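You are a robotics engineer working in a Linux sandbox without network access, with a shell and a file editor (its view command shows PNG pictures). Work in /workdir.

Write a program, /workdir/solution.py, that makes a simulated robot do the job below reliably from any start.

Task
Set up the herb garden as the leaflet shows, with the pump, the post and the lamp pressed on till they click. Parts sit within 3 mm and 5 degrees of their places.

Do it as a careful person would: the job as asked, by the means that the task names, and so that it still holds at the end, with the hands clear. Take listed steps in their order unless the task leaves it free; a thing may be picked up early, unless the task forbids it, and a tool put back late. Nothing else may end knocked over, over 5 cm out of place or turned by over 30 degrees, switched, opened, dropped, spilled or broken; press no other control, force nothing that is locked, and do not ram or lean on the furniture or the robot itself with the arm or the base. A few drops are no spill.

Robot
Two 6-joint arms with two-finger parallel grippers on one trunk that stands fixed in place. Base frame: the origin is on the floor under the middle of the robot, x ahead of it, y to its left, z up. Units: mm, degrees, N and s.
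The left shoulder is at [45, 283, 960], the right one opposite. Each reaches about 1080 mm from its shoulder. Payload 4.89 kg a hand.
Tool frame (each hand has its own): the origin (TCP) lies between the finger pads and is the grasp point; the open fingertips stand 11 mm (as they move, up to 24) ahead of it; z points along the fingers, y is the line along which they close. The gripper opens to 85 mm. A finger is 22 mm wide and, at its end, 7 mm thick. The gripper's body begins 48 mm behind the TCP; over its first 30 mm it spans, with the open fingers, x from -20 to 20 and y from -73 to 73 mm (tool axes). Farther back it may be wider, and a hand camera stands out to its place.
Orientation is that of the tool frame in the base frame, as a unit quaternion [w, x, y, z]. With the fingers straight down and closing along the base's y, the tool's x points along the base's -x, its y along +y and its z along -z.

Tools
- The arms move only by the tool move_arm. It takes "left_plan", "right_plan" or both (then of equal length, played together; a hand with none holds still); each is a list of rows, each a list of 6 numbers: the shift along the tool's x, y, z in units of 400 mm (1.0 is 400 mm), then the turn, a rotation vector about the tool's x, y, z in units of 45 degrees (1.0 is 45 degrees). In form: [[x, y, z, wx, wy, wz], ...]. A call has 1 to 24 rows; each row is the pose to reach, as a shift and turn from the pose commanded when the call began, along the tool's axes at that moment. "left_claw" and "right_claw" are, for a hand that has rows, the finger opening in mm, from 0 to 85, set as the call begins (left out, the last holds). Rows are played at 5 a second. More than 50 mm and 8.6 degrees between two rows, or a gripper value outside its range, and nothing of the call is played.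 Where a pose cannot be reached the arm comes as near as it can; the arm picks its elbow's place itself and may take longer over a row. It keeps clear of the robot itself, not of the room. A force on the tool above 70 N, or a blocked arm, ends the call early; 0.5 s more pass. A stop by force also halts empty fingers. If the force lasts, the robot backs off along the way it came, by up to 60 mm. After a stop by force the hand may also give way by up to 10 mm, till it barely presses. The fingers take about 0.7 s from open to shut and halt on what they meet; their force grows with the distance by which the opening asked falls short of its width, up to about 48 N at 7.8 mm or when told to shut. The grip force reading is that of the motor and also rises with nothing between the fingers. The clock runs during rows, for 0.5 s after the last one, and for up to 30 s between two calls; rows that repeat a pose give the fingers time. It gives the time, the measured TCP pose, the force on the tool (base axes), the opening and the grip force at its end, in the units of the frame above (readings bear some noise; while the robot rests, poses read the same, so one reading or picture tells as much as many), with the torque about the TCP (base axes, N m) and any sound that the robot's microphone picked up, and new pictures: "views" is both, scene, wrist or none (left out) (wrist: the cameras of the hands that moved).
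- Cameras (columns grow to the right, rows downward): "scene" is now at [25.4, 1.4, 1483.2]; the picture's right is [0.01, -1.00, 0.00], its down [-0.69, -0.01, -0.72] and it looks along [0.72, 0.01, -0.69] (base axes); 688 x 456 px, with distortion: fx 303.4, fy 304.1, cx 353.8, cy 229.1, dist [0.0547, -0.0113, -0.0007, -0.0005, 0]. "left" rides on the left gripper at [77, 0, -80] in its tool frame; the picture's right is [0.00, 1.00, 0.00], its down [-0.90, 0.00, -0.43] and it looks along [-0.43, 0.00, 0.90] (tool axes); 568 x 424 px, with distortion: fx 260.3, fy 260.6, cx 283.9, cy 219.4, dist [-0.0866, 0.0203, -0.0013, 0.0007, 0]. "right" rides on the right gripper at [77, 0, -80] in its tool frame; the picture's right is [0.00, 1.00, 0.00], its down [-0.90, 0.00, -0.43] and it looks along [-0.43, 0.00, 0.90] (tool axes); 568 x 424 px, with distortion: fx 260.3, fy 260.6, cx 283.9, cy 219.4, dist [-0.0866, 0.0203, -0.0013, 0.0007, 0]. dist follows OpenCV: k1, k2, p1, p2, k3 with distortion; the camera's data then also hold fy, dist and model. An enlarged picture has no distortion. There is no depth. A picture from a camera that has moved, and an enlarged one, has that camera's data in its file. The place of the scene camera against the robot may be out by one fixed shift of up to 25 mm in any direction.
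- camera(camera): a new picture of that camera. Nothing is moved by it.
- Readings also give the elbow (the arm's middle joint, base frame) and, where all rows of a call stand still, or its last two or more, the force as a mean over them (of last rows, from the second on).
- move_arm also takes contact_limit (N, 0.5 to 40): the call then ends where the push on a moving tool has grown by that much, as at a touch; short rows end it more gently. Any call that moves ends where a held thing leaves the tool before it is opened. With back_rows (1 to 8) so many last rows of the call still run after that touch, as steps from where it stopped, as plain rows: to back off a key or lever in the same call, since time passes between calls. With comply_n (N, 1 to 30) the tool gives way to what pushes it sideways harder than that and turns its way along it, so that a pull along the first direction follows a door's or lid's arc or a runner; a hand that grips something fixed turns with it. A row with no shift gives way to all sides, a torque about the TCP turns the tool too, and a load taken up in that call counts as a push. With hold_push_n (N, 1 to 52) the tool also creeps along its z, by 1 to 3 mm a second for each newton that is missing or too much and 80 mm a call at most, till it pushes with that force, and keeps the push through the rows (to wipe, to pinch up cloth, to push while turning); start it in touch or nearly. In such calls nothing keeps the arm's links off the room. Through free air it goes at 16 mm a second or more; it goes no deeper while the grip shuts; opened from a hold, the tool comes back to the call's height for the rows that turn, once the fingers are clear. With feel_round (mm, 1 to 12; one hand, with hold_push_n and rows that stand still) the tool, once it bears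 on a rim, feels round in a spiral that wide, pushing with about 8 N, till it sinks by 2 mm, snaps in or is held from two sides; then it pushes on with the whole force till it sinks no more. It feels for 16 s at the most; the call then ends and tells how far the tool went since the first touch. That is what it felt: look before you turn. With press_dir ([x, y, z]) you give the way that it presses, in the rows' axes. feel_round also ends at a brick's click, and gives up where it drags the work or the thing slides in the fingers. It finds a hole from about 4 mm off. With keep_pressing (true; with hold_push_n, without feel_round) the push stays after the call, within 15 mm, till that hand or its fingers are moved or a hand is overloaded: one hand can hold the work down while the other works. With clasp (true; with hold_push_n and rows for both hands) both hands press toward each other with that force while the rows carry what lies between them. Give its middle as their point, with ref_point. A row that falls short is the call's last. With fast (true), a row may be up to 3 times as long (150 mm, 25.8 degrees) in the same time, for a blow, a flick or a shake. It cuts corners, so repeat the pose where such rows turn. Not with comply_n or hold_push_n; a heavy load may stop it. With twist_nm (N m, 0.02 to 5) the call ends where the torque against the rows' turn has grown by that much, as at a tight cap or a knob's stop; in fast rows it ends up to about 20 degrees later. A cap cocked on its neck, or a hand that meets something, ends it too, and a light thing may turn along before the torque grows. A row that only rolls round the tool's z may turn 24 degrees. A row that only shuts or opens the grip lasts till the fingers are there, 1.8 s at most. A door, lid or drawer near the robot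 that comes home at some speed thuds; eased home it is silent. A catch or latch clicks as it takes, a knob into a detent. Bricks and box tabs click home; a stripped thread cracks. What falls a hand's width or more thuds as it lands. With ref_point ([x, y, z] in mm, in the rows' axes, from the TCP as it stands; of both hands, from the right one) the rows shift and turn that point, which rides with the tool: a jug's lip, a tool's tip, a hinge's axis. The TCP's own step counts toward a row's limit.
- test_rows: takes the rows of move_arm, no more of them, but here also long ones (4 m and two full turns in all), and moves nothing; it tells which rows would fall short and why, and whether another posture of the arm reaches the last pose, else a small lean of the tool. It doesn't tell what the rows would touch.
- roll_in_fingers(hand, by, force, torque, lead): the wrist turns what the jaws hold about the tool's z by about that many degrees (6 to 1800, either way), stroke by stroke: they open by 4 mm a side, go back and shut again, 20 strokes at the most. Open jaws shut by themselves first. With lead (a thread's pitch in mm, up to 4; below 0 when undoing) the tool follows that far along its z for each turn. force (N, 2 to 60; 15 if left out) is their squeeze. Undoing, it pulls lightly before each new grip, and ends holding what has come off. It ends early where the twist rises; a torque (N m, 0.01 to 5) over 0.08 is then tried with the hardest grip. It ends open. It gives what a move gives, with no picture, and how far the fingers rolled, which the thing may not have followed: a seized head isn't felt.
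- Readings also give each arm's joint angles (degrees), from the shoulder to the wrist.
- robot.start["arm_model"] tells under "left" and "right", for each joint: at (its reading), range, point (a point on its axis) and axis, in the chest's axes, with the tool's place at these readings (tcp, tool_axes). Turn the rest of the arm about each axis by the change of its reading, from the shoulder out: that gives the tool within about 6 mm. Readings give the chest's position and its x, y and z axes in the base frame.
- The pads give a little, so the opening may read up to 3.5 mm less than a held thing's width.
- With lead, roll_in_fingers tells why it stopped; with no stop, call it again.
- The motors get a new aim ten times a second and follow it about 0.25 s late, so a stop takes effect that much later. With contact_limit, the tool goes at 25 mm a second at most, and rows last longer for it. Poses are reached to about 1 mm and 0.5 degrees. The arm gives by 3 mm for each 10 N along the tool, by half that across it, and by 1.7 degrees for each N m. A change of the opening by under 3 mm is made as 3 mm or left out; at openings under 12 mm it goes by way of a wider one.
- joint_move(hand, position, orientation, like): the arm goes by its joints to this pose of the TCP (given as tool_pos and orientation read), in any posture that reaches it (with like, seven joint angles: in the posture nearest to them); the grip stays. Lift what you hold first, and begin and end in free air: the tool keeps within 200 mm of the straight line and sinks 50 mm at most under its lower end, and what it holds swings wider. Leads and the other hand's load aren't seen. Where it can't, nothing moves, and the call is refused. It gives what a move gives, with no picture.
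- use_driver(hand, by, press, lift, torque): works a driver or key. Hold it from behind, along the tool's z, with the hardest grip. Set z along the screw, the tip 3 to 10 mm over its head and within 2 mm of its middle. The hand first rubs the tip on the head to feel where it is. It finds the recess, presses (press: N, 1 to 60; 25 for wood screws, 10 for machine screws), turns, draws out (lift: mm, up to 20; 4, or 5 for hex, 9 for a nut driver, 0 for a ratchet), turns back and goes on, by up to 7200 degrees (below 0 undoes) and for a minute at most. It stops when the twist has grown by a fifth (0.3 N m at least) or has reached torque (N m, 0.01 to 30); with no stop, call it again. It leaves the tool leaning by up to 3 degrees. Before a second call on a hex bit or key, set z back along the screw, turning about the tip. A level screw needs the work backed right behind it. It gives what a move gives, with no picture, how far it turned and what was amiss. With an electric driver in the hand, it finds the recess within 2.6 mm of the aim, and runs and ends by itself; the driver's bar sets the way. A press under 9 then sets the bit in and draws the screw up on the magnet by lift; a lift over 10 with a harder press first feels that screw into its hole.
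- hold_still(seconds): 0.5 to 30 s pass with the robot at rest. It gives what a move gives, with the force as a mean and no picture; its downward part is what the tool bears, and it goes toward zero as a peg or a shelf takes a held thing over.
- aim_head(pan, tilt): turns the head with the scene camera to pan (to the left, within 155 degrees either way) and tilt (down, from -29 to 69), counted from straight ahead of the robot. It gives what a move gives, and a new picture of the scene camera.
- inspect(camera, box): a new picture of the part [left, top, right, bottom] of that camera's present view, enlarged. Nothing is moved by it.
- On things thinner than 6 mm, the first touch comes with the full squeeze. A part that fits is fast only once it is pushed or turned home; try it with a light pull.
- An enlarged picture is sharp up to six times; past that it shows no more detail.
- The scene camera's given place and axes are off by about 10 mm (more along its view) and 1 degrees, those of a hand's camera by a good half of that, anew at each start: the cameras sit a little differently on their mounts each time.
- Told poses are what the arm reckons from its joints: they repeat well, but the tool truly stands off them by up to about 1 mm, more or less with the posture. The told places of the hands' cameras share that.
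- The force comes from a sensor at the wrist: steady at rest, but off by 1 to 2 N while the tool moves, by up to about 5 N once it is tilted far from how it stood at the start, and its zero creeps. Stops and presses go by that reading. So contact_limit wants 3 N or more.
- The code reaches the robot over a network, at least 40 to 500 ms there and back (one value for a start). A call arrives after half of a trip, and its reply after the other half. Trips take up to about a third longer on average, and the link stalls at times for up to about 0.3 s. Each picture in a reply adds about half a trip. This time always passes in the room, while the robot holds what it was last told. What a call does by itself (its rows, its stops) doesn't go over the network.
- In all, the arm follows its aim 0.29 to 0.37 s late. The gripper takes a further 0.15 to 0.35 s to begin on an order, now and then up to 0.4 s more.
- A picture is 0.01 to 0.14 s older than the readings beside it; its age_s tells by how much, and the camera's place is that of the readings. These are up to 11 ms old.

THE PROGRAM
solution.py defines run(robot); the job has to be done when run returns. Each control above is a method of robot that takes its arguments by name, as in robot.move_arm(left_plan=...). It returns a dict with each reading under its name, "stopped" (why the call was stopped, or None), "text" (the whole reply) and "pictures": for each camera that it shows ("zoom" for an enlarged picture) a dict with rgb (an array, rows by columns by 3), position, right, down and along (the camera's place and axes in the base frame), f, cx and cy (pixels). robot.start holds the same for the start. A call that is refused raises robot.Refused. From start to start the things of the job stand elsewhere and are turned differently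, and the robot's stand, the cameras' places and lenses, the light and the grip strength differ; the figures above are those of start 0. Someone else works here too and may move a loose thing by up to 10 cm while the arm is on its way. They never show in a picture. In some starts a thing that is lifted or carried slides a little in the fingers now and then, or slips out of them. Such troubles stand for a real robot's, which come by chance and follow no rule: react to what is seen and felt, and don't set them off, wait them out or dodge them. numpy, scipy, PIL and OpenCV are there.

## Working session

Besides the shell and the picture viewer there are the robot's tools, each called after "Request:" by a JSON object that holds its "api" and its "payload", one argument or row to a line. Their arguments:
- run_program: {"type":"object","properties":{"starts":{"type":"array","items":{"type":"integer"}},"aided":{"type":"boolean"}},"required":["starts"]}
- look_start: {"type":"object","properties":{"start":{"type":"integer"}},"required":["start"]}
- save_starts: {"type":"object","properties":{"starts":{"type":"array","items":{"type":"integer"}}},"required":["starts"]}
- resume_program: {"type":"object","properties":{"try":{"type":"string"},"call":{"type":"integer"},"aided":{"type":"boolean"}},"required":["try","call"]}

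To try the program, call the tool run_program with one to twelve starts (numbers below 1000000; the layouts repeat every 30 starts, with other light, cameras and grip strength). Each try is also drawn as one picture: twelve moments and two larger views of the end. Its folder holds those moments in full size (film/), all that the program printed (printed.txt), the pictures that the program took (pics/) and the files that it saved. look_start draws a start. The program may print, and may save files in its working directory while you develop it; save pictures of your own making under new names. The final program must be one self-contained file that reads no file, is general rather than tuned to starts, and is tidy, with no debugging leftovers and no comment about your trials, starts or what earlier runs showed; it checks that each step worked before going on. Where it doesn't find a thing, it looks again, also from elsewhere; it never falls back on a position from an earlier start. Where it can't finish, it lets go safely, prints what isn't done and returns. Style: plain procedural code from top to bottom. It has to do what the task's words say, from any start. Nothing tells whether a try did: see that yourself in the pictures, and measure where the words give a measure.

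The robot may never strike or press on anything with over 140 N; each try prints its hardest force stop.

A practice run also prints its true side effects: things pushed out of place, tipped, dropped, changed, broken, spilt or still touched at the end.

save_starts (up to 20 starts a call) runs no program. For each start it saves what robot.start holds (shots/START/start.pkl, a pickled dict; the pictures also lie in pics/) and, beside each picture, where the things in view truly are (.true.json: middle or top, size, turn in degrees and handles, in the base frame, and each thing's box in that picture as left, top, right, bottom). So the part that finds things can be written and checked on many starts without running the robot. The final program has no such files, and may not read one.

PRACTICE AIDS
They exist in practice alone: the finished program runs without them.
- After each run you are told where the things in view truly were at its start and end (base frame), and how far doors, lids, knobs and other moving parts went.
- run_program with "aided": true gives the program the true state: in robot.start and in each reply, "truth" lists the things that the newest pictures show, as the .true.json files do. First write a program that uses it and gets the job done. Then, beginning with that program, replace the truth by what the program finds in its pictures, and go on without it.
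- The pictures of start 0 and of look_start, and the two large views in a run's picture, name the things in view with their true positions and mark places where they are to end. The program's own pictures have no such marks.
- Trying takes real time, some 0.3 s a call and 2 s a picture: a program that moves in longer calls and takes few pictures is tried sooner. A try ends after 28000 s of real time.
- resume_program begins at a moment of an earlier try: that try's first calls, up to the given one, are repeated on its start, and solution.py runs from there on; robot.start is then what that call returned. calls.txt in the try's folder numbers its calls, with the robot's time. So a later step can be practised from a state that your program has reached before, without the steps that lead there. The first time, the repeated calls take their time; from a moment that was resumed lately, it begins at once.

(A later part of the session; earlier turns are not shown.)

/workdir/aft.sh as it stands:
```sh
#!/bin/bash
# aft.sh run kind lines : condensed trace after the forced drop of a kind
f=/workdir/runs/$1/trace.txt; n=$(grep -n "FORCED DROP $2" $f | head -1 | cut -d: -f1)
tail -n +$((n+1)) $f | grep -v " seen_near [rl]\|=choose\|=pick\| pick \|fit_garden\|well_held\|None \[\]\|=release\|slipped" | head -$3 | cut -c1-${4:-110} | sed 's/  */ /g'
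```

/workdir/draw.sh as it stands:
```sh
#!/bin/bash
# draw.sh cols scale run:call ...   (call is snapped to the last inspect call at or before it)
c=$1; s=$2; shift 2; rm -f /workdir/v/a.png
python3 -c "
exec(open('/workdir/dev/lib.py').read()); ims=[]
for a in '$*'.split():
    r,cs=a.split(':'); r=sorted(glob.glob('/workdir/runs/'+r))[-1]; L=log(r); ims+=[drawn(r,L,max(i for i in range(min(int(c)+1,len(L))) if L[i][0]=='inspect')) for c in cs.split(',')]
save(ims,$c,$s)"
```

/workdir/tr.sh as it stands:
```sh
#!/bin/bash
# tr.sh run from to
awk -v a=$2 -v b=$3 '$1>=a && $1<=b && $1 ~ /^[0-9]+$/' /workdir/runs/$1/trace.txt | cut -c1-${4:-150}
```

View /workdir/v/a.png

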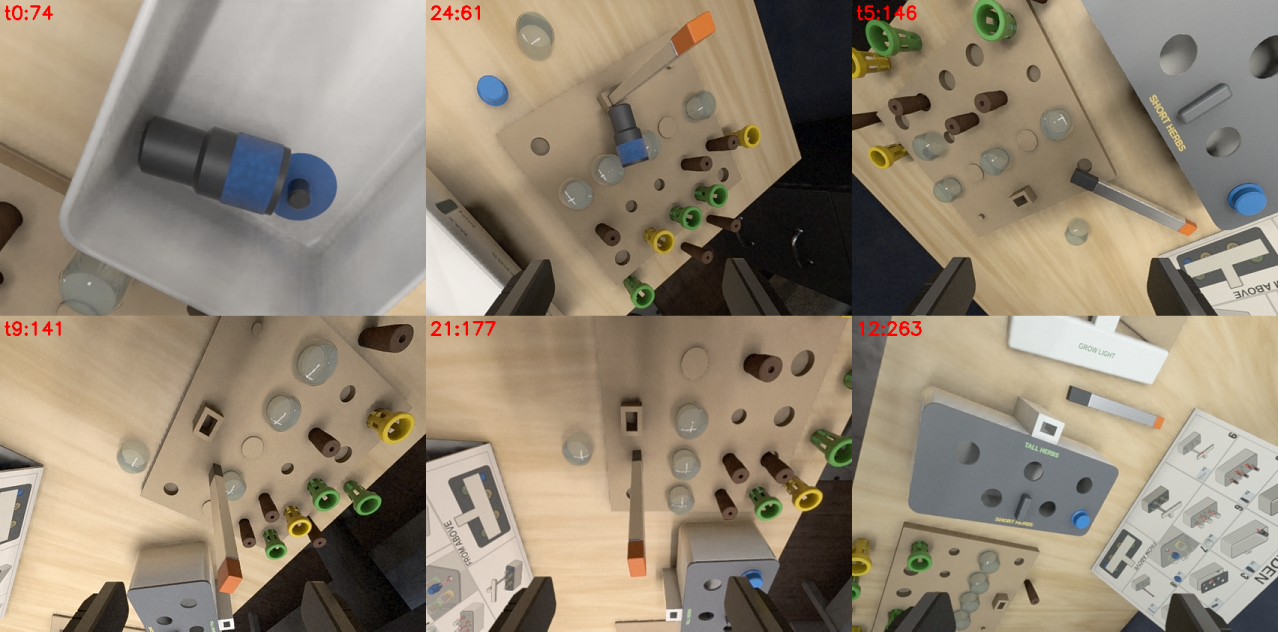

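```bash
cd /workdir && ./tr.sh 030_start12 184 199 115 | grep -v "=choose\|fit_garden" | sed 's/  */ /g'; echo == 25; ./aft.sh 030_start25 lamp 30 115 | grep -v "fit_loose True\|measure_g\|line_up"; ./draw.sh 3 .7 030_start12:195,202 030_start25:262
```

```text
187 483 =fit_loose True post<918.9 -232.9 734.6 y-88.6 t0.6> s0.73 b0.77
189 490 =clasp True <919.2 -241.3 937.0 y-88.5 t155.3> F[-0.8 0. 0.7] w12.0 g56
190 492 =pick True 
190 492 insert right post None
192 497 =fit_load 0.78 post<75.2 0.5 188.7 y-0.2 t156.7>
193 497 =fit_load 0.86 post<74.8 0.8 188.9 y-0.1 t156.9>
193 497 =fit_seat True [<815.3 57.4 824.2 y7.2 t0.0> 0.91]
195 502 =line_up <799.8 136.3 993.1 y-172.8 t156.9> 
197 508 FORCED DROP post <804.9 138.7 783.8 y-172.5 t0.5>
199 512 =lower inf <799.6 136.4 986.8 y-172.9 t157.0> F[-1. 1.1 3.3] w12.0 g56
== 25
212 498 search left lamp [ 788.2 186.5 1051.9]
219 511 =seen_near True 
234 542 =clasp True <810.8 317.4 766.3 y110.4 t171.1> F[-0.6 -0.1 0.9] w32.0 g46
235 544 insert left lamp None
238 552 =fit_load 0.53 lamp<-52.8 0.1 6.3 y90.2 t179.8>
240 558 =lower -5.19 <775.5 56.6 1005.5 y-75.9 t179.7> F[-0.7 0.6 1.9] w32.0 g46
241 560 =press None <775.5 56.5 1005.3 y-75.9 t179.7> F[-1.7 2.2 10. ] w32.0 g46
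242 562 =press None <775.6 56.4 1005.3 y-76.0 t179.5> F[-3.1 3.4 20.7] w32.0 g46
243 565 =press None <775.6 56.9 1001.6 y-75.7 t179.5> F[-2.6 0.3 24.7] w32.0 g46
244 567 =press None <775.3 58.3 993.0 y-75.8 t179.8> F[-2.5 6.2 27.2] w32.4 g46
245 569 =press None <776.2 56.2 992.9 y-76.0 t179.4> F[-4.1 7. 43.1] w32.8 g45
246 571 =press None <775.7 57.4 992.8 y-76.2 t179.4> F[-3.2 7.8 52.2] w32.8 g46
247 573 =press None <775.5 57.7 993.4 y-75.9 t179.8> F[-0.6 1.9 1.8] w32.8 g45
247 573 ! move_arm stopped= [array([ 775. , 57.1, 1047.1])] heard=thud
251 584 =tamp False <781.0 30.6 1066.3 y-75.9 t180.0> F[-0.6 0.2 1.2] w0.0 g37
255 591 =sits None s0.21 [-0.3 -2.4 0. 0. -0.1 -1.3]
262 603 =seen_near False 
262 603 =fit False 
264 613 PRINT Put in, but not seen to sit right: lamp.
264 613 PRINT cpu 57
```

View /workdir/v/a.png

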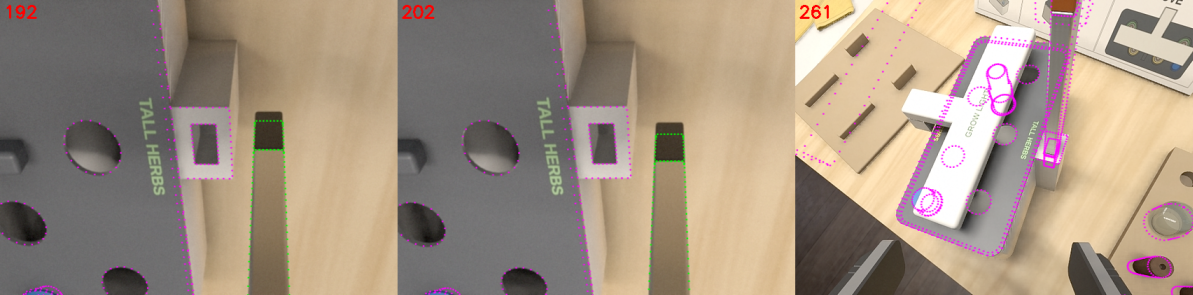

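```bash
cd /workdir && ls && wc -l src/*.py
```

```text
__pycache__
aft.sh
build.sh
dev
dev.sh
draw.sh
mk.sh
pics
resume.sh
runs
sheet.sh
shots
solution.py
src
st.sh
start0
tr.sh
v
  305 src/a_base.py
  121 src/b_camera.py
  110 src/c_fit.py
  174 src/d_things.py
  216 src/e_find.py
  217 src/f_hold.py
  256 src/g_see.py
  270 src/h_do.py
  215 src/i_run.py
 1884 total
```

```bash
cd /workdir && cat src/a_base.py src/b_camera.py src/c_fit.py
```

```text
"""Set up the herb garden in the leaflet's order: pump, deck, baskets, plugs, domes, cap, post, lamp.

Lengths are in mm and angles in degrees. A pose is a 4 x 4 matrix in the base frame.
"""
from functools import lru_cache

import cv2
import numpy as np
from numpy.linalg import inv, norm
from scipy import ndimage
from scipy.spatial.transform import Rotation

SIDE = {'left': 1, 'right': -1}
OTHER = {'left': 'right', 'right': 'left'}
UP = np.array([0., 0., 1.])
TABLE = 730.

NOW = {}        # the robot and its latest readings
MOUNT = {}      # hand -> pose of its camera in its tool frame
WOOD = {}       # hand -> the table's colour in its camera
THINGS = []     # what stands on the table: kind, pose, and whether it is fitted to the garden
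HELD = {}       # hand -> what it holds: kind, pose in the tool frame, width, and where it came from


# ---------------------------------------------------------------- geometry

def pose(point, axes=np.eye(3)):
    T = np.eye(4)
    T[:3, :3], T[:3, 3] = axes, point
    return T


def shift(x, y, z):
    return pose((x, y, z))


def turn(axis, angle):
    return pose(0, Rotation.from_euler(axis, angle, degrees=True).as_matrix())


def flat(point, yaw):
    return pose(point) @ turn('z', yaw)


def apply(T, points):
    return np.asarray(points, float) @ T[:3, :3].T + T[:3, 3]


def unit(v):
    return v / (norm(v, axis=-1, keepdims=True) + 1e-12)


def angle_between(a, b):
    return np.degrees(np.arccos(np.clip((unit(a) * unit(b)).sum(-1), -1, 1)))


def yaw_of(T):
    return np.degrees(np.arctan2(T[1, 0], T[0, 0]))


def difference(A, B):
    """Distance and angle between two poses."""
    return norm(A[:3, 3] - B[:3, 3]), np.degrees(Rotation.from_matrix(A[:3, :3].T @ B[:3, :3]).magnitude())


def grid(*axes):
    return np.stack(np.meshgrid(*axes, indexing='ij'), -1).reshape(-1, len(axes)).astype(float)


def pointing_down(yaw, lean=0):
    """Tool orientation with the fingers down; with yaw 0 a positive lean points them ahead."""
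    return turn('z', yaw) @ turn('y', 180 - lean)


def solid(T, centre, half, radius=0):
    """An obstacle: a box in the frame T, grown by radius in x and y."""
    return inv(T @ pose(centre)), np.array(half, float), radius


def gaps(points, solids):
    """Distance from each point to the nearest solid."""
    best = np.full(points.shape[:-1], 500.)
    for T, half, radius in solids:
        x, y, z = np.moveaxis(np.abs(apply(T, points)) - half, -1, 0)
        side = np.hypot(np.maximum(x, 0), np.maximum(y, 0)) + np.minimum(np.maximum(x, y), 0) - radius
        best = np.minimum(best, np.hypot(np.maximum(side, 0), np.maximum(z, 0)) + np.minimum(np.maximum(side, z), 0))
    return best


CLUTTER = solid(np.eye(4), (0, 0, TABLE), (3000, 3000, 85))     # the layer in which loose parts may stand


# ---------------------------------------------------------------- arm and gripper model

def fingertip(opening):
    """How far the fingertips stand ahead of the TCP."""
    return np.sqrt(57.5 ** 2 - (opening / 2 - 5.5) ** 2) - 33


def gripper_balls(opening):
    tip, y = fingertip(opening), opening / 2
    finger = [(x, y + dy, tip - 2, 2) for x in (-8.5, -3, 3, 8.5) for dy in (2, 5)]
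    finger += [(x, y + 3.5, tip - dz, 3.5) for x in (-7.5, 7.5) for dz in (9, 17, 27)]
    finger += [(x, y + 9.5, tip - dz, 4) for x in (-4, 4) for dz in (16, 25, 34)]
    finger += [(x, y + 14, tip - 50, 13) for x in (-5, 5)] + [(0, y / 2 + 38, tip - 70, 19), (0, 40, -72, 25)]
    balls = np.array(finger)
    body = [(0, 0, -72, 28), (0, 0, -105, 44), (0, 0, -145, 46), (80, 0, -92, 34), (55, 0, -115, 25), (-48, 0, -92, 28)]
    return np.vstack([balls, balls * [1, -1, 1, 1], body])


def arm_model(hand, points, fingers):
    """For TCP points and finger directions: wrist axis, how far the arm could stretch yet, and link centres."""
    side = SIDE[hand]
    base = np.array([60., 420. * side, 960.])
    wrist = points - 242 * fingers
    d = wrist - base
    swing = np.arctan2(d[:, 1], d[:, 0]) + side * np.arcsin(np.minimum(134 / norm(d[:, :2], axis=1), 1))
    ahead = np.c_[np.cos(swing), np.sin(swing), 0 * swing]
    across = np.cross(UP, ahead)
    axis = unit(np.cross(fingers, across))
    cuff = wrist - 100 * axis + side * 134 * across
    length = norm(cuff - base, axis=1)
    rise = np.arctan2(cuff[:, 2] - base[2], ((cuff - base) * ahead).sum(1))
    rise += np.arccos(np.clip((425 ** 2 + length ** 2 - 392 ** 2) / (850 * length), -1, 1))
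    elbow = base + 425 * (np.cos(rise)[:, None] * ahead + np.sin(rise)[:, None] * UP)
    links = [wrist + 50 * fingers, wrist, wrist - 50 * axis, wrist - 100 * axis, cuff - side * 67 * across]
    links += [cuff + k * (elbow - cuff) for k in (0, .15, .3, .5, .75, 1)]
    spare = np.minimum(805 - length, length - 250)
    spare = np.minimum(spare, 500 * (.88 - np.abs((fingers * across).sum(1))))
    return axis, spare, np.stack(links, 1)


def wrist_spin(hand, poses):
    axis = arm_model(hand, poses[:, :3, 3], poses[:, :3, 2])[0]
    return np.degrees(np.arctan2(-(axis * poses[:, :3, 1]).sum(1), -(axis * poses[:, :3, 0]).sum(1)))


def spun(hand, points, fingers, spins):
    """Tool poses from TCP points, finger directions and angles of the last joint."""
    back = -arm_model(hand, points, fingers)[0]
    angle = np.radians(spins)[:, None]
    x = np.cos(angle) * back - np.sin(angle) * np.cross(fingers, back)
    poses = np.tile(np.eye(4), (len(points), 1, 1))
    poses[:, :3] = np.stack([x, np.cross(fingers, x), fingers, points], 2)
    return poses


def reachable(hand, poses, reserve=0, spin_limit=168):
    spare = arm_model(hand, poses[:, :3, 3], poses[:, :3, 2])[1]
    return (spare >= reserve) & (np.abs(wrist_spin(hand, poses)) <= spin_limit)


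def clearance(hand, poses, balls, solids):
    """Least distance of the balls (tool frame) and of the arm from the solids, for each tool pose."""
    points = np.einsum('nij,kj->nki', poses[:, :3, :3], balls[:, :3]) + poses[:, None, :3, 3]
    links = arm_model(hand, poses[:, :3, 3], poses[:, :3, 2])[2]
    radii = np.r_[balls[:, 3], np.full(links.shape[1], 60)]
    return (gaps(np.concatenate([points, links], 1), solids) - radii).min(1)


# ---------------------------------------------------------------- motion

def act(control, **arguments):
    reply = getattr(NOW['robot'], control)(**arguments)
    NOW.update(reply)
    if reply.get('heard'):
        NOW['sounds'].append(str(reply['heard']))
    return reply


def tool(hand):
    w, x, y, z = NOW[hand + '_orientation']
    return pose(NOW[hand + '_tool_pos'], Rotation.from_quat([x, y, z, w]).as_matrix())


def opening(hand):
    return float(np.clip(NOW[hand + '_opening'], 0, 85))


def gripping(hand, width):
    """Whether the fingers press on something of about a width."""
    return abs(opening(hand) - width) < 6.5 and NOW[hand + '_gripper_force'] > .9


def check_grip(hand):
    if hand in HELD and not gripping(hand, HELD[hand]['width']):
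        raise RuntimeError('the %s has slipped out of the %s hand' % (HELD[hand]['kind'], hand))


def rows_of(steps):
    return np.c_[steps[:, :3, 3] / 400, Rotation.from_matrix(steps[:, :3, :3]).as_rotvec(degrees=True) / 45].tolist()


def play(hand, poses, grip=None, **options):
    """Move through closely spaced poses. Returns why it stopped early, or None."""
    if grip is not None:
        options[hand + '_claw'] = float(np.clip(grip, 0, 85))
    for k in range(0, len(poses), 24):
        rows = rows_of(inv(tool(hand)) @ np.array(poses[k:k + 24]))
        stopped = act('move_arm', **{hand + '_plan': rows}, **options)['stopped']
        check_grip(hand)
        if stopped:
            return stopped
    return None


def slide(hand, goal, step=25, **options):
    """Move in a straight line."""
    start = tool(hand)
    distance, angle = difference(start, goal)
    count = int(max(distance / step, angle / 6)) + 1
    spin = Rotation.from_matrix(start[:3, :3].T @ goal[:3, :3]).as_rotvec()
    poses = [pose(start[:3, 3] + k * (goal - start)[:3, 3], start[:3, :3] @ Rotation.from_rotvec(k * spin).as_matrix())
             for k in np.arange(1, count + 1) / count]
    return play(hand, poses + [goal], **options)


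def set_grip(hand, width):
    if act('move_arm', **{hand + '_plan': [[0] * 6] * 3, hand + '_claw': float(np.clip(width, 0, 85))})['stopped']:
        act('hold_still', seconds=.8)


def path_through(hand, stops):
    """Rows between stops (point, finger direction, wrist spin), so that the wrist never passes its end."""
    poses = []
    for first, second in zip(stops, stops[1:]):
        if np.abs(first - second).max() < 1e-6:
            continue
        fine = first + np.linspace(0, 1, 41)[:, None] * (second - first)
        T = spun(hand, fine[:, :3], unit(fine[:, 3:6]), fine[:, 6])
        turns = np.degrees(Rotation.from_matrix(np.swapaxes(T[:-1, :3, :3], 1, 2) @ T[1:, :3, :3]).magnitude())
        effort = np.r_[0, np.cumsum(np.maximum(norm(np.diff(fine[:, :3], axis=0), axis=1) / 38, turns / 7.5))]
        share = np.interp(np.linspace(0, effort[-1], int(effort[-1]) + 2)[1:], effort, np.linspace(0, 1, 41))
        rows = first + np.r_[share, 1][:, None] * (second - first)
        poses.extend(spun(hand, rows[:, :3], unit(rows[:, 3:6]), rows[:, 6]))
    return np.array(poses)


def withdrawn(hand, stop, height, pull):
    """A stop raised to height and drawn toward the shoulder, by pull or as far as reach demands."""
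    inward = unit(np.array([60, 420 * SIDE[hand], stop[2]]) - stop[:3])
    points = stop[:3] + max(height - stop[2], 0) * UP + np.arange(pull, 500, 10)[:, None] * inward
    spare = arm_model(hand, points, np.tile(stop[3:6], (len(points), 1)))[1]
    return np.r_[points[np.argmax(spare >= 0)], stop[3:]]


def detours(hand, first, last):
    """Lists of stops between two stops, the low and short ones first."""
    yield [first, last]
    level = max(first[2], last[2])
    sideways = np.r_[unit(np.cross(UP, last[:3] - first[:3])), 0, 0, 0, 0]
    ways = [(0, 0), (0, 90), (0, -90), (120, 0), (250, 0)]
    for rise, pull, swerve in sorted([(rise, *way) for rise in (0, 30, 60, 90, 130, 180, 240, 320) for way in ways],
                                     key=lambda way: way[0] + .8 * way[1] + .6 * abs(way[2])):
        up, down = (withdrawn(hand, stop, level + rise, pull) for stop in (first, last))
        yield [first, up] + [up + k * (down - up) + swerve * sideways for k in (.25, .75) if swerve] + [down, last]
    for steps in np.random.default_rng(0).uniform((-120, -120, 20), (120, 120, 220), (150, 2, 3)):
        yield [first] + [stop + np.r_[step, 0, 0, 0, 0] for stop, step in zip((first, last), steps)] + [last]


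def route(hand, goal, width):
    """A clear path to goal; with a load it keeps over the table."""
    ends = np.array([tool(hand), goal])
    first, last = np.c_[ends[:, :3, 3], ends[:, :3, 2], wrist_spin(hand, ends)]
    balls = np.vstack([gripper_balls(width), gripper_balls(opening(hand)), load_balls(hand)])
    hazards = [(solids, clearance(hand, ends, balls, solids)) for solids in (surroundings(hand), [CLUTTER])]
    best, best_path = -np.inf, None
    for stops in detours(hand, first, last):
        path = path_through(hand, stops)
        away = path[:, None, :3, 3] - ends[:, :3, 3]
        growth = .2 * np.abs(away[..., 2]) + .4 * norm(away[..., :2], axis=2)
        margin = min((clearance(hand, path, balls, solids) - (room + growth).min(1).clip(max=25)).min() for solids, room in hazards)
        margin -= 100 * (~reachable(hand, path, -6, 175)).any()
        margin -= 4 * (hand in HELD and path[:, 0, 3].min() < min(*ends[:, 0, 3], where('corner')[0, 3] + 110) - 5)
        if margin > best:
            best, best_path = margin, path
        if best > -2:
            break
    if best < -23:
        raise RuntimeError('the %s hand finds no clear way' % hand)
    return best_path


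def travel(hand, goal, grip=None):
    """Go to a pose through free air."""
    for _ in range(4):
        distance, angle = difference(tool(hand), goal)
        if distance < 12 and angle < 3:
            if distance > 1.5 or angle > .6 or grip is not None:
                slide(hand, goal, grip=grip)
            return
        stopped = play(hand, route(hand, goal, opening(hand) if grip is None else grip), grip)
        if stopped and 'left the tool' not in stopped:
            raise RuntimeError('the %s hand was stopped on its way' % hand)
        grip = None
    raise RuntimeError('the %s hand does not get to where it should be' % hand)


def rest_of(hand):
    return shift(490, 340 * SIDE[hand], 1090) @ pointing_down(0)


def park(hand):
    travel(hand, rest_of(hand))


# ---------------------------------------------------------------- cameras and edge fitting

DRAWN_MOUNT = shift(77, 0, -80) @ turn('y', -25.5) @ turn('z', 90)
FREE, FIXED = 50, .001
LEVELLED = (FREE, FREE, 1, .1, .1, FREE)


def camera(picture):
    return picture['tool'] @ MOUNT[picture['hand']]


def project(picture, points):
    d = apply(inv(camera(picture)), points)
    return (d[..., :2] / np.maximum(d[..., 2:], 1) * picture['f'] + picture['centre']).astype('f4')


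def sample(image, pixels):
    """Image values at any array of pixel positions; NaN outside the image."""
    rows = pixels.reshape(-1, 2)
    padded = np.resize(rows, (len(rows) // 1024 + 1, 1024, 2)).astype('f4')
    values = cv2.remap(image, padded, None, cv2.INTER_LINEAR, borderValue=(np.nan,) * 4)
    return values.reshape((-1,) + image.shape[2:])[:len(rows)].reshape(pixels.shape[:-1] + image.shape[2:])


def pixels_of(rgb):
    """The parts of a picture that depend on its pixels."""
    return {'rgb': rgb, 'soft': cv2.GaussianBlur(np.sqrt(rgb + 4), (0, 0), .8), 'maps': {}}


def prepared(hand, shot):
    return dict(pixels_of(shot['rgb'].astype('f4')), hand=hand, tool=tool(hand), f=shot['f'], centre=np.array([shot['cx'], shot['cy']]))


def coarser(picture, target, pixels):
    """The picture reduced so that a millimetre at the target spans no more than some pixels."""
    k = min(pixels * norm(camera(picture)[:3, 3] - target) / picture['f'], 1)
    rgb = cv2.resize(picture['rgb'], None, fx=k, fy=k, interpolation=cv2.INTER_AREA)
    return dict(picture, **pixels_of(rgb), f=picture['f'] * k, centre=(picture['centre'] + .5) * k - .5)


def blanked(picture, bodies):
    """The picture without the pixels that some convex bodies (arrays of points) cover."""
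    cover = np.zeros(picture['rgb'].shape[:2], 'u1')
    for points in bodies:
        points = points[apply(inv(camera(picture)), points)[:, 2] > 10]
        if len(points) > 2:
            cv2.fillConvexPoly(cover, cv2.convexHull(project(picture, points).astype('i4')), 1)
    blank = np.where(cv2.dilate(cover, np.ones((5, 5))) > 0, np.nan, 1).astype('f4')[..., None]
    return dict(picture, rgb=picture['rgb'] * blank, soft=picture['soft'] * blank, maps={})


def finger_bodies(T, width):
    tip, y = fingertip(width), width / 2
    corners = np.array([(11, y, tip - 3), (7, y, tip - 1), (11, y + 7, tip - 3), (11, y, tip - 38), (8, y + 14, tip - 21),
                        (14, y + 20, tip - 45), (18, y + 24, tip - 60), (14, y, tip - 60)])
    return [apply(T, np.vstack([corners * (1, side, 1), corners * (-1, side, 1)])) for side in (1, -1)]


def without(picture, things):
    return blanked(picture, [body for thing in things for body in bodies_of(thing['kind'], thing['pose'])])


def unhidden(picture, thing):
    """The picture without whatever stands between the camera and a round part."""
    points = bodies_of(thing['kind'], thing['pose'])[0][::4]
    rays = points[:, None] + unit(camera(picture)[:3, 3] - points)[:, None] * np.arange(2, 220, 2.5)[:, None]
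    hiding = [body for other in THINGS if other is not thing and other['kind'] != 'corner'
              for box, body in zip(solids_of(other['kind'], other['pose']), bodies_of(other['kind'], other['pose']))
              if body[:, 2].max() > middle_of(thing['kind'], thing['pose'])[2] + 5 and gaps(rays, [box]).min() < 0]
    return blanked(picture, hiding)


def without_load(picture):
    load = HELD.get(picture['hand'])
    return blanked(picture, bodies_of(load['kind'], picture['tool'] @ load['pose'])) if load else picture


def snap(hand, target, span, fingers=False):
    """An enlarged picture from a hand's camera that covers span mm around the target."""
    lens = NOW['robot'].start['pictures'][hand]
    size = np.array(lens['rgb'].shape[1::-1], float)
    d = apply(inv(tool(hand) @ MOUNT[hand]), target)
    half = size / 2 * np.clip(span / d[2] * lens['f'] / size[0], 1 / 6, 1)
    middle = np.clip(d[:2] / d[2] * lens['f'] + [lens['cx'], lens['cy']], half, size - half)
    box = [int(round(v)) for v in np.r_[middle - half, middle + half]]
    picture = prepared(hand, act('inspect', camera=hand, box=box)['pictures']['zoom'])
    return picture if fingers else blanked(picture, finger_bodies(tool(hand), opening(hand)))


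def aimed(target, distance, orientation):
    """The tool pose from which the camera sees the target clear of the fingers."""
    seen = apply(DRAWN_MOUNT @ turn('x', 12), (0, 0, distance))
    return pose(target) @ orientation @ pose(-seen)


def look(hand, target, distance, span, count, earlier=()):
    """Pictures of a target from reachable, unobstructed viewpoints that differ from each other and earlier ones."""
    leans = [np.eye(4)] + [turn('z', a) @ turn('y', b) @ turn('z', -a) for a in range(0, 360, 45) for b in (14, 28, 42)]
    poses = np.array([aimed(target, distance * k, lean @ pointing_down(yaw))
                      for k in (1, 1.3) for lean in leans for yaw in range(0, 360, 30)])
    poses = poses[reachable(hand, poses, 5, 150)]
    solids = surroundings(hand)
    poses = poses[clearance(hand, poses, np.vstack([gripper_balls(85), load_balls(hand)]), solids + [CLUTTER]) > 15]
    if not len(poses):
        raise RuntimeError('the %s camera cannot get a view' % hand)
    eyes = (poses @ DRAWN_MOUNT)[:, :3, 3]
    sight = gaps(target + unit(eyes - target)[:, None] * np.arange(60, 200, 15)[:, None], solids).min(1)
    merit = np.minimum(sight, 25) - .05 * norm(eyes - target, axis=1) - np.maximum(angle_between(eyes - target, UP) - 28, 0)
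    pictures = []
    for _ in range(count):
        novelty = np.full(len(poses), 55.)
        for other in list(earlier) + pictures:
            apart = angle_between(eyes - target, camera(other)[:3, 3] - target)
            novelty = np.minimum(novelty, apart + .2 * angle_between(poses[:, :3, 0], other['tool'][:3, 0]))
        spins = wrist_spin(hand, np.vstack([poses, [tool(hand)]]))
        effort = .03 * np.abs(spins[:-1] - spins[-1]) + .01 * norm(poses[:, :3, 3] - tool(hand)[:3, 3], axis=1)
        travel(hand, poses[np.argmax(merit + novelty - effort)], None if hand in HELD else 85)
        pictures.append(without_load(snap(hand, target, span)))
    return pictures


# ---------------------------------------------------------------- outlines: rows of (point, tangent) in a thing's frame

def line(start, end, step=5):
    start, end = np.array(start, float), np.array(end, float)
    count = max(2, int(norm(end - start) / step))
    return np.c_[start + (np.arange(count)[:, None] + .5) / count * (end - start), np.tile(unit(end - start), (count, 1))]


def ring(centre, radius, count=20):
    angle = (np.arange(count) + .5) * 2 * np.pi / count
    outward = np.c_[np.cos(angle), np.sin(angle), 0 * angle]
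    return np.c_[centre + radius * outward, np.cross(UP, outward)]


def frame(centre, a, b, radius=0, step=5):
    """A level rectangle with half sides a and b and rounded corners."""
    rows = [line((radius - a, s * b, 0), (a - radius, s * b, 0), step) for s in (1, -1)]
    rows += [line((s * a, radius - b, 0), (s * a, b - radius, 0), step) for s in (1, -1)]
    if radius:
        corners = ring(0, radius, 16)
        corners[:, :2] += np.sign(corners[:, :2]) * [a - radius, b - radius]
        rows.append(corners)
    return np.vstack(rows) + np.r_[centre, 0, 0, 0]


FINGER = np.vstack([line(a, b, 1.5) for a, b in [
    ((-10.4, 42.8, -25.7), (-10.4, 42.8, -1.7)), ((7.6, 42.35, 9.3), (-2.4, 42.35, 9.3)), ((11.6, 44, 6.8), (11.6, 48, 6.8)),
    ((11.6, 49.2, 4.3), (11.6, 49.2, -1.7)), ((7.6, 56.15, -13.7), (7.6, 56.15, -24.7)),
    ((-10.4, 43.3, -27.2), (-10.4, 44.7, -27.2))]])
FINGERS = np.vstack([FINGER, FINGER * [1, -1, 1, 1, -1, 1]])


def nearest_edges(picture, T, rows, reach):
    """For each outline row: its normal in the picture, the pixels along it to a clear edge, and that edge's weight."""
    pixels = project(picture, apply(T, rows[:, :3]))
    along = unit(project(picture, apply(T, rows[:, :3] + rows[:, 3:] / 2)) - pixels)
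    facing = norm(np.cross(rows[:, 3:], unit(apply(inv(T), camera(picture)[:3, 3]) - rows[:, :3])), axis=1)
    normals = along[:, ::-1] * [1, -1]
    steps = np.arange(-np.ceil(reach) - 1, np.ceil(reach) + 1.1, .5)
    spots = pixels[:, None] + steps[:, None] * normals[:, None]
    profile = sum(sample(picture['soft'], spots + k * along[:, None]) for k in (-1.5, 0, 1.5)) / 3
    slope = norm(profile[:, 2:] - profile[:, :-2], axis=2)
    seen = facing * np.isfinite(slope[:, slope.shape[1] // 2])
    slope = np.nan_to_num(slope, nan=99)
    before, middle, after = slope[:, :-2], slope[:, 1:-1], slope[:, 2:]
    merit = np.sqrt(middle) * (middle > before) * (middle >= after) * (middle < 99) * np.exp(-.5 * (steps[2:-2] / reach) ** 2)
    best = np.arange(len(rows)), merit.argmax(1)
    offsets = steps[2:-2][best[1]] + .25 * (before - after)[best] / np.minimum((before - 2 * middle + after)[best], -1e-6)
    return normals, offsets, seen * (merit[best] > 0) * np.clip((middle[best] - .08) / .3, 0, 1), seen


def edge_equations(picture, T, rows, reach):
    """Weighted linear equations for a small shift and turn of a thing in its own frame."""
    normals, offsets, weights, _ = nearest_edges(picture, T, rows, reach)
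    relative = inv(camera(picture)) @ T
    d = apply(relative, rows[:, :3])
    pull = picture['f'] / d[:, 2:] * np.c_[normals, -(normals * d[:, :2]).sum(1) / d[:, 2]] @ relative[:3, :3]
    return np.c_[pull, np.radians(np.cross(rows[:, :3], pull))], offsets, weights


def robust_step(matrix, offsets, weights, slack, so_far, reach):
    """Solve edge equations, with less and less regard for the edges that do not agree."""
    prior, step = 1 / np.square(slack), 0 * so_far
    for scale in reach * np.array([1, .6, .4, .3, .3]):
        weighted = matrix.T * weights / (1 + ((offsets - matrix @ step) / scale) ** 2) / 4
        step = np.linalg.solve(weighted @ matrix + np.diag(prior), weighted @ offsets - prior * so_far)
    return step


def motion(step):
    return pose(step[:3], Rotation.from_rotvec(step[3:], degrees=True).as_matrix())


def refine(pictures, T, outline, slack, reaches=(6, 4, 3, 2, 1.5)):
    """Fit a pose to the edges in the pictures; slack is how far it may move along and about its own axes."""
    total = np.zeros(6)
    for reach in reaches:
        parts = [edge_equations(p, T, outline(apply(inv(T), camera(p)[:3, 3])), reach) for p in pictures]
        step = robust_step(*(np.concatenate(column) for column in zip(*parts)), slack, total, reach)
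        total += step
        T = T @ motion(step)
    return T


def support(pictures, T, outline):
    """The share of an outline that lies on clear edges."""
    hits, total = 0, 1e-9
    for p in pictures:
        _, offsets, weights, seen = nearest_edges(p, T, outline(apply(inv(T), camera(p)[:3, 3])), 1.5)
        hits, total = hits + (weights * np.exp(-.5 * offsets ** 2)).sum(), total + seen.sum()
    return hits / max(total, 20)


def match_fingers(picture):
    """Find where the camera sits on its mount from the look of the open fingers."""
    hand = picture['hand']
    MOUNT[hand] = DRAWN_MOUNT
    view = apply(inv(DRAWN_MOUNT), FINGERS[:, :3])
    inner = apply(inv(DRAWN_MOUNT), np.where(FINGERS[:, 1:2] > 0, 1, -1) * [0, 47, 0] + [2, 0, -10])
    inward = np.cross(view, FINGERS[:, 3:] @ DRAWN_MOUNT[:3, :3])
    inward = unit(inward * (inward * (inner - view)).sum(1, keepdims=True))
    moves = grid(np.arange(-18, 18.1), np.arange(-18, 18.1), np.arange(-18, 18.1, 3))
    light = np.minimum(picture['soft'].mean(2), 9)
    outside, inside = (sample(light, project(picture, apply(camera(picture), view + k * inward - moves[:, None])))
                       for k in (-1.2, 1.2))
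    MOUNT[hand] = DRAWN_MOUNT @ pose(moves[np.argmax(np.nan_to_num(outside - inside).mean(1))])
    seen = refine([picture], picture['tool'], lambda eye: FINGERS, [FREE] * 3 + [2] * 3, (6, 4, 3, 2, 2))
    MOUNT[hand] = inv(seen) @ camera(picture)
    return support([picture], picture['tool'], lambda eye: FINGERS)
```

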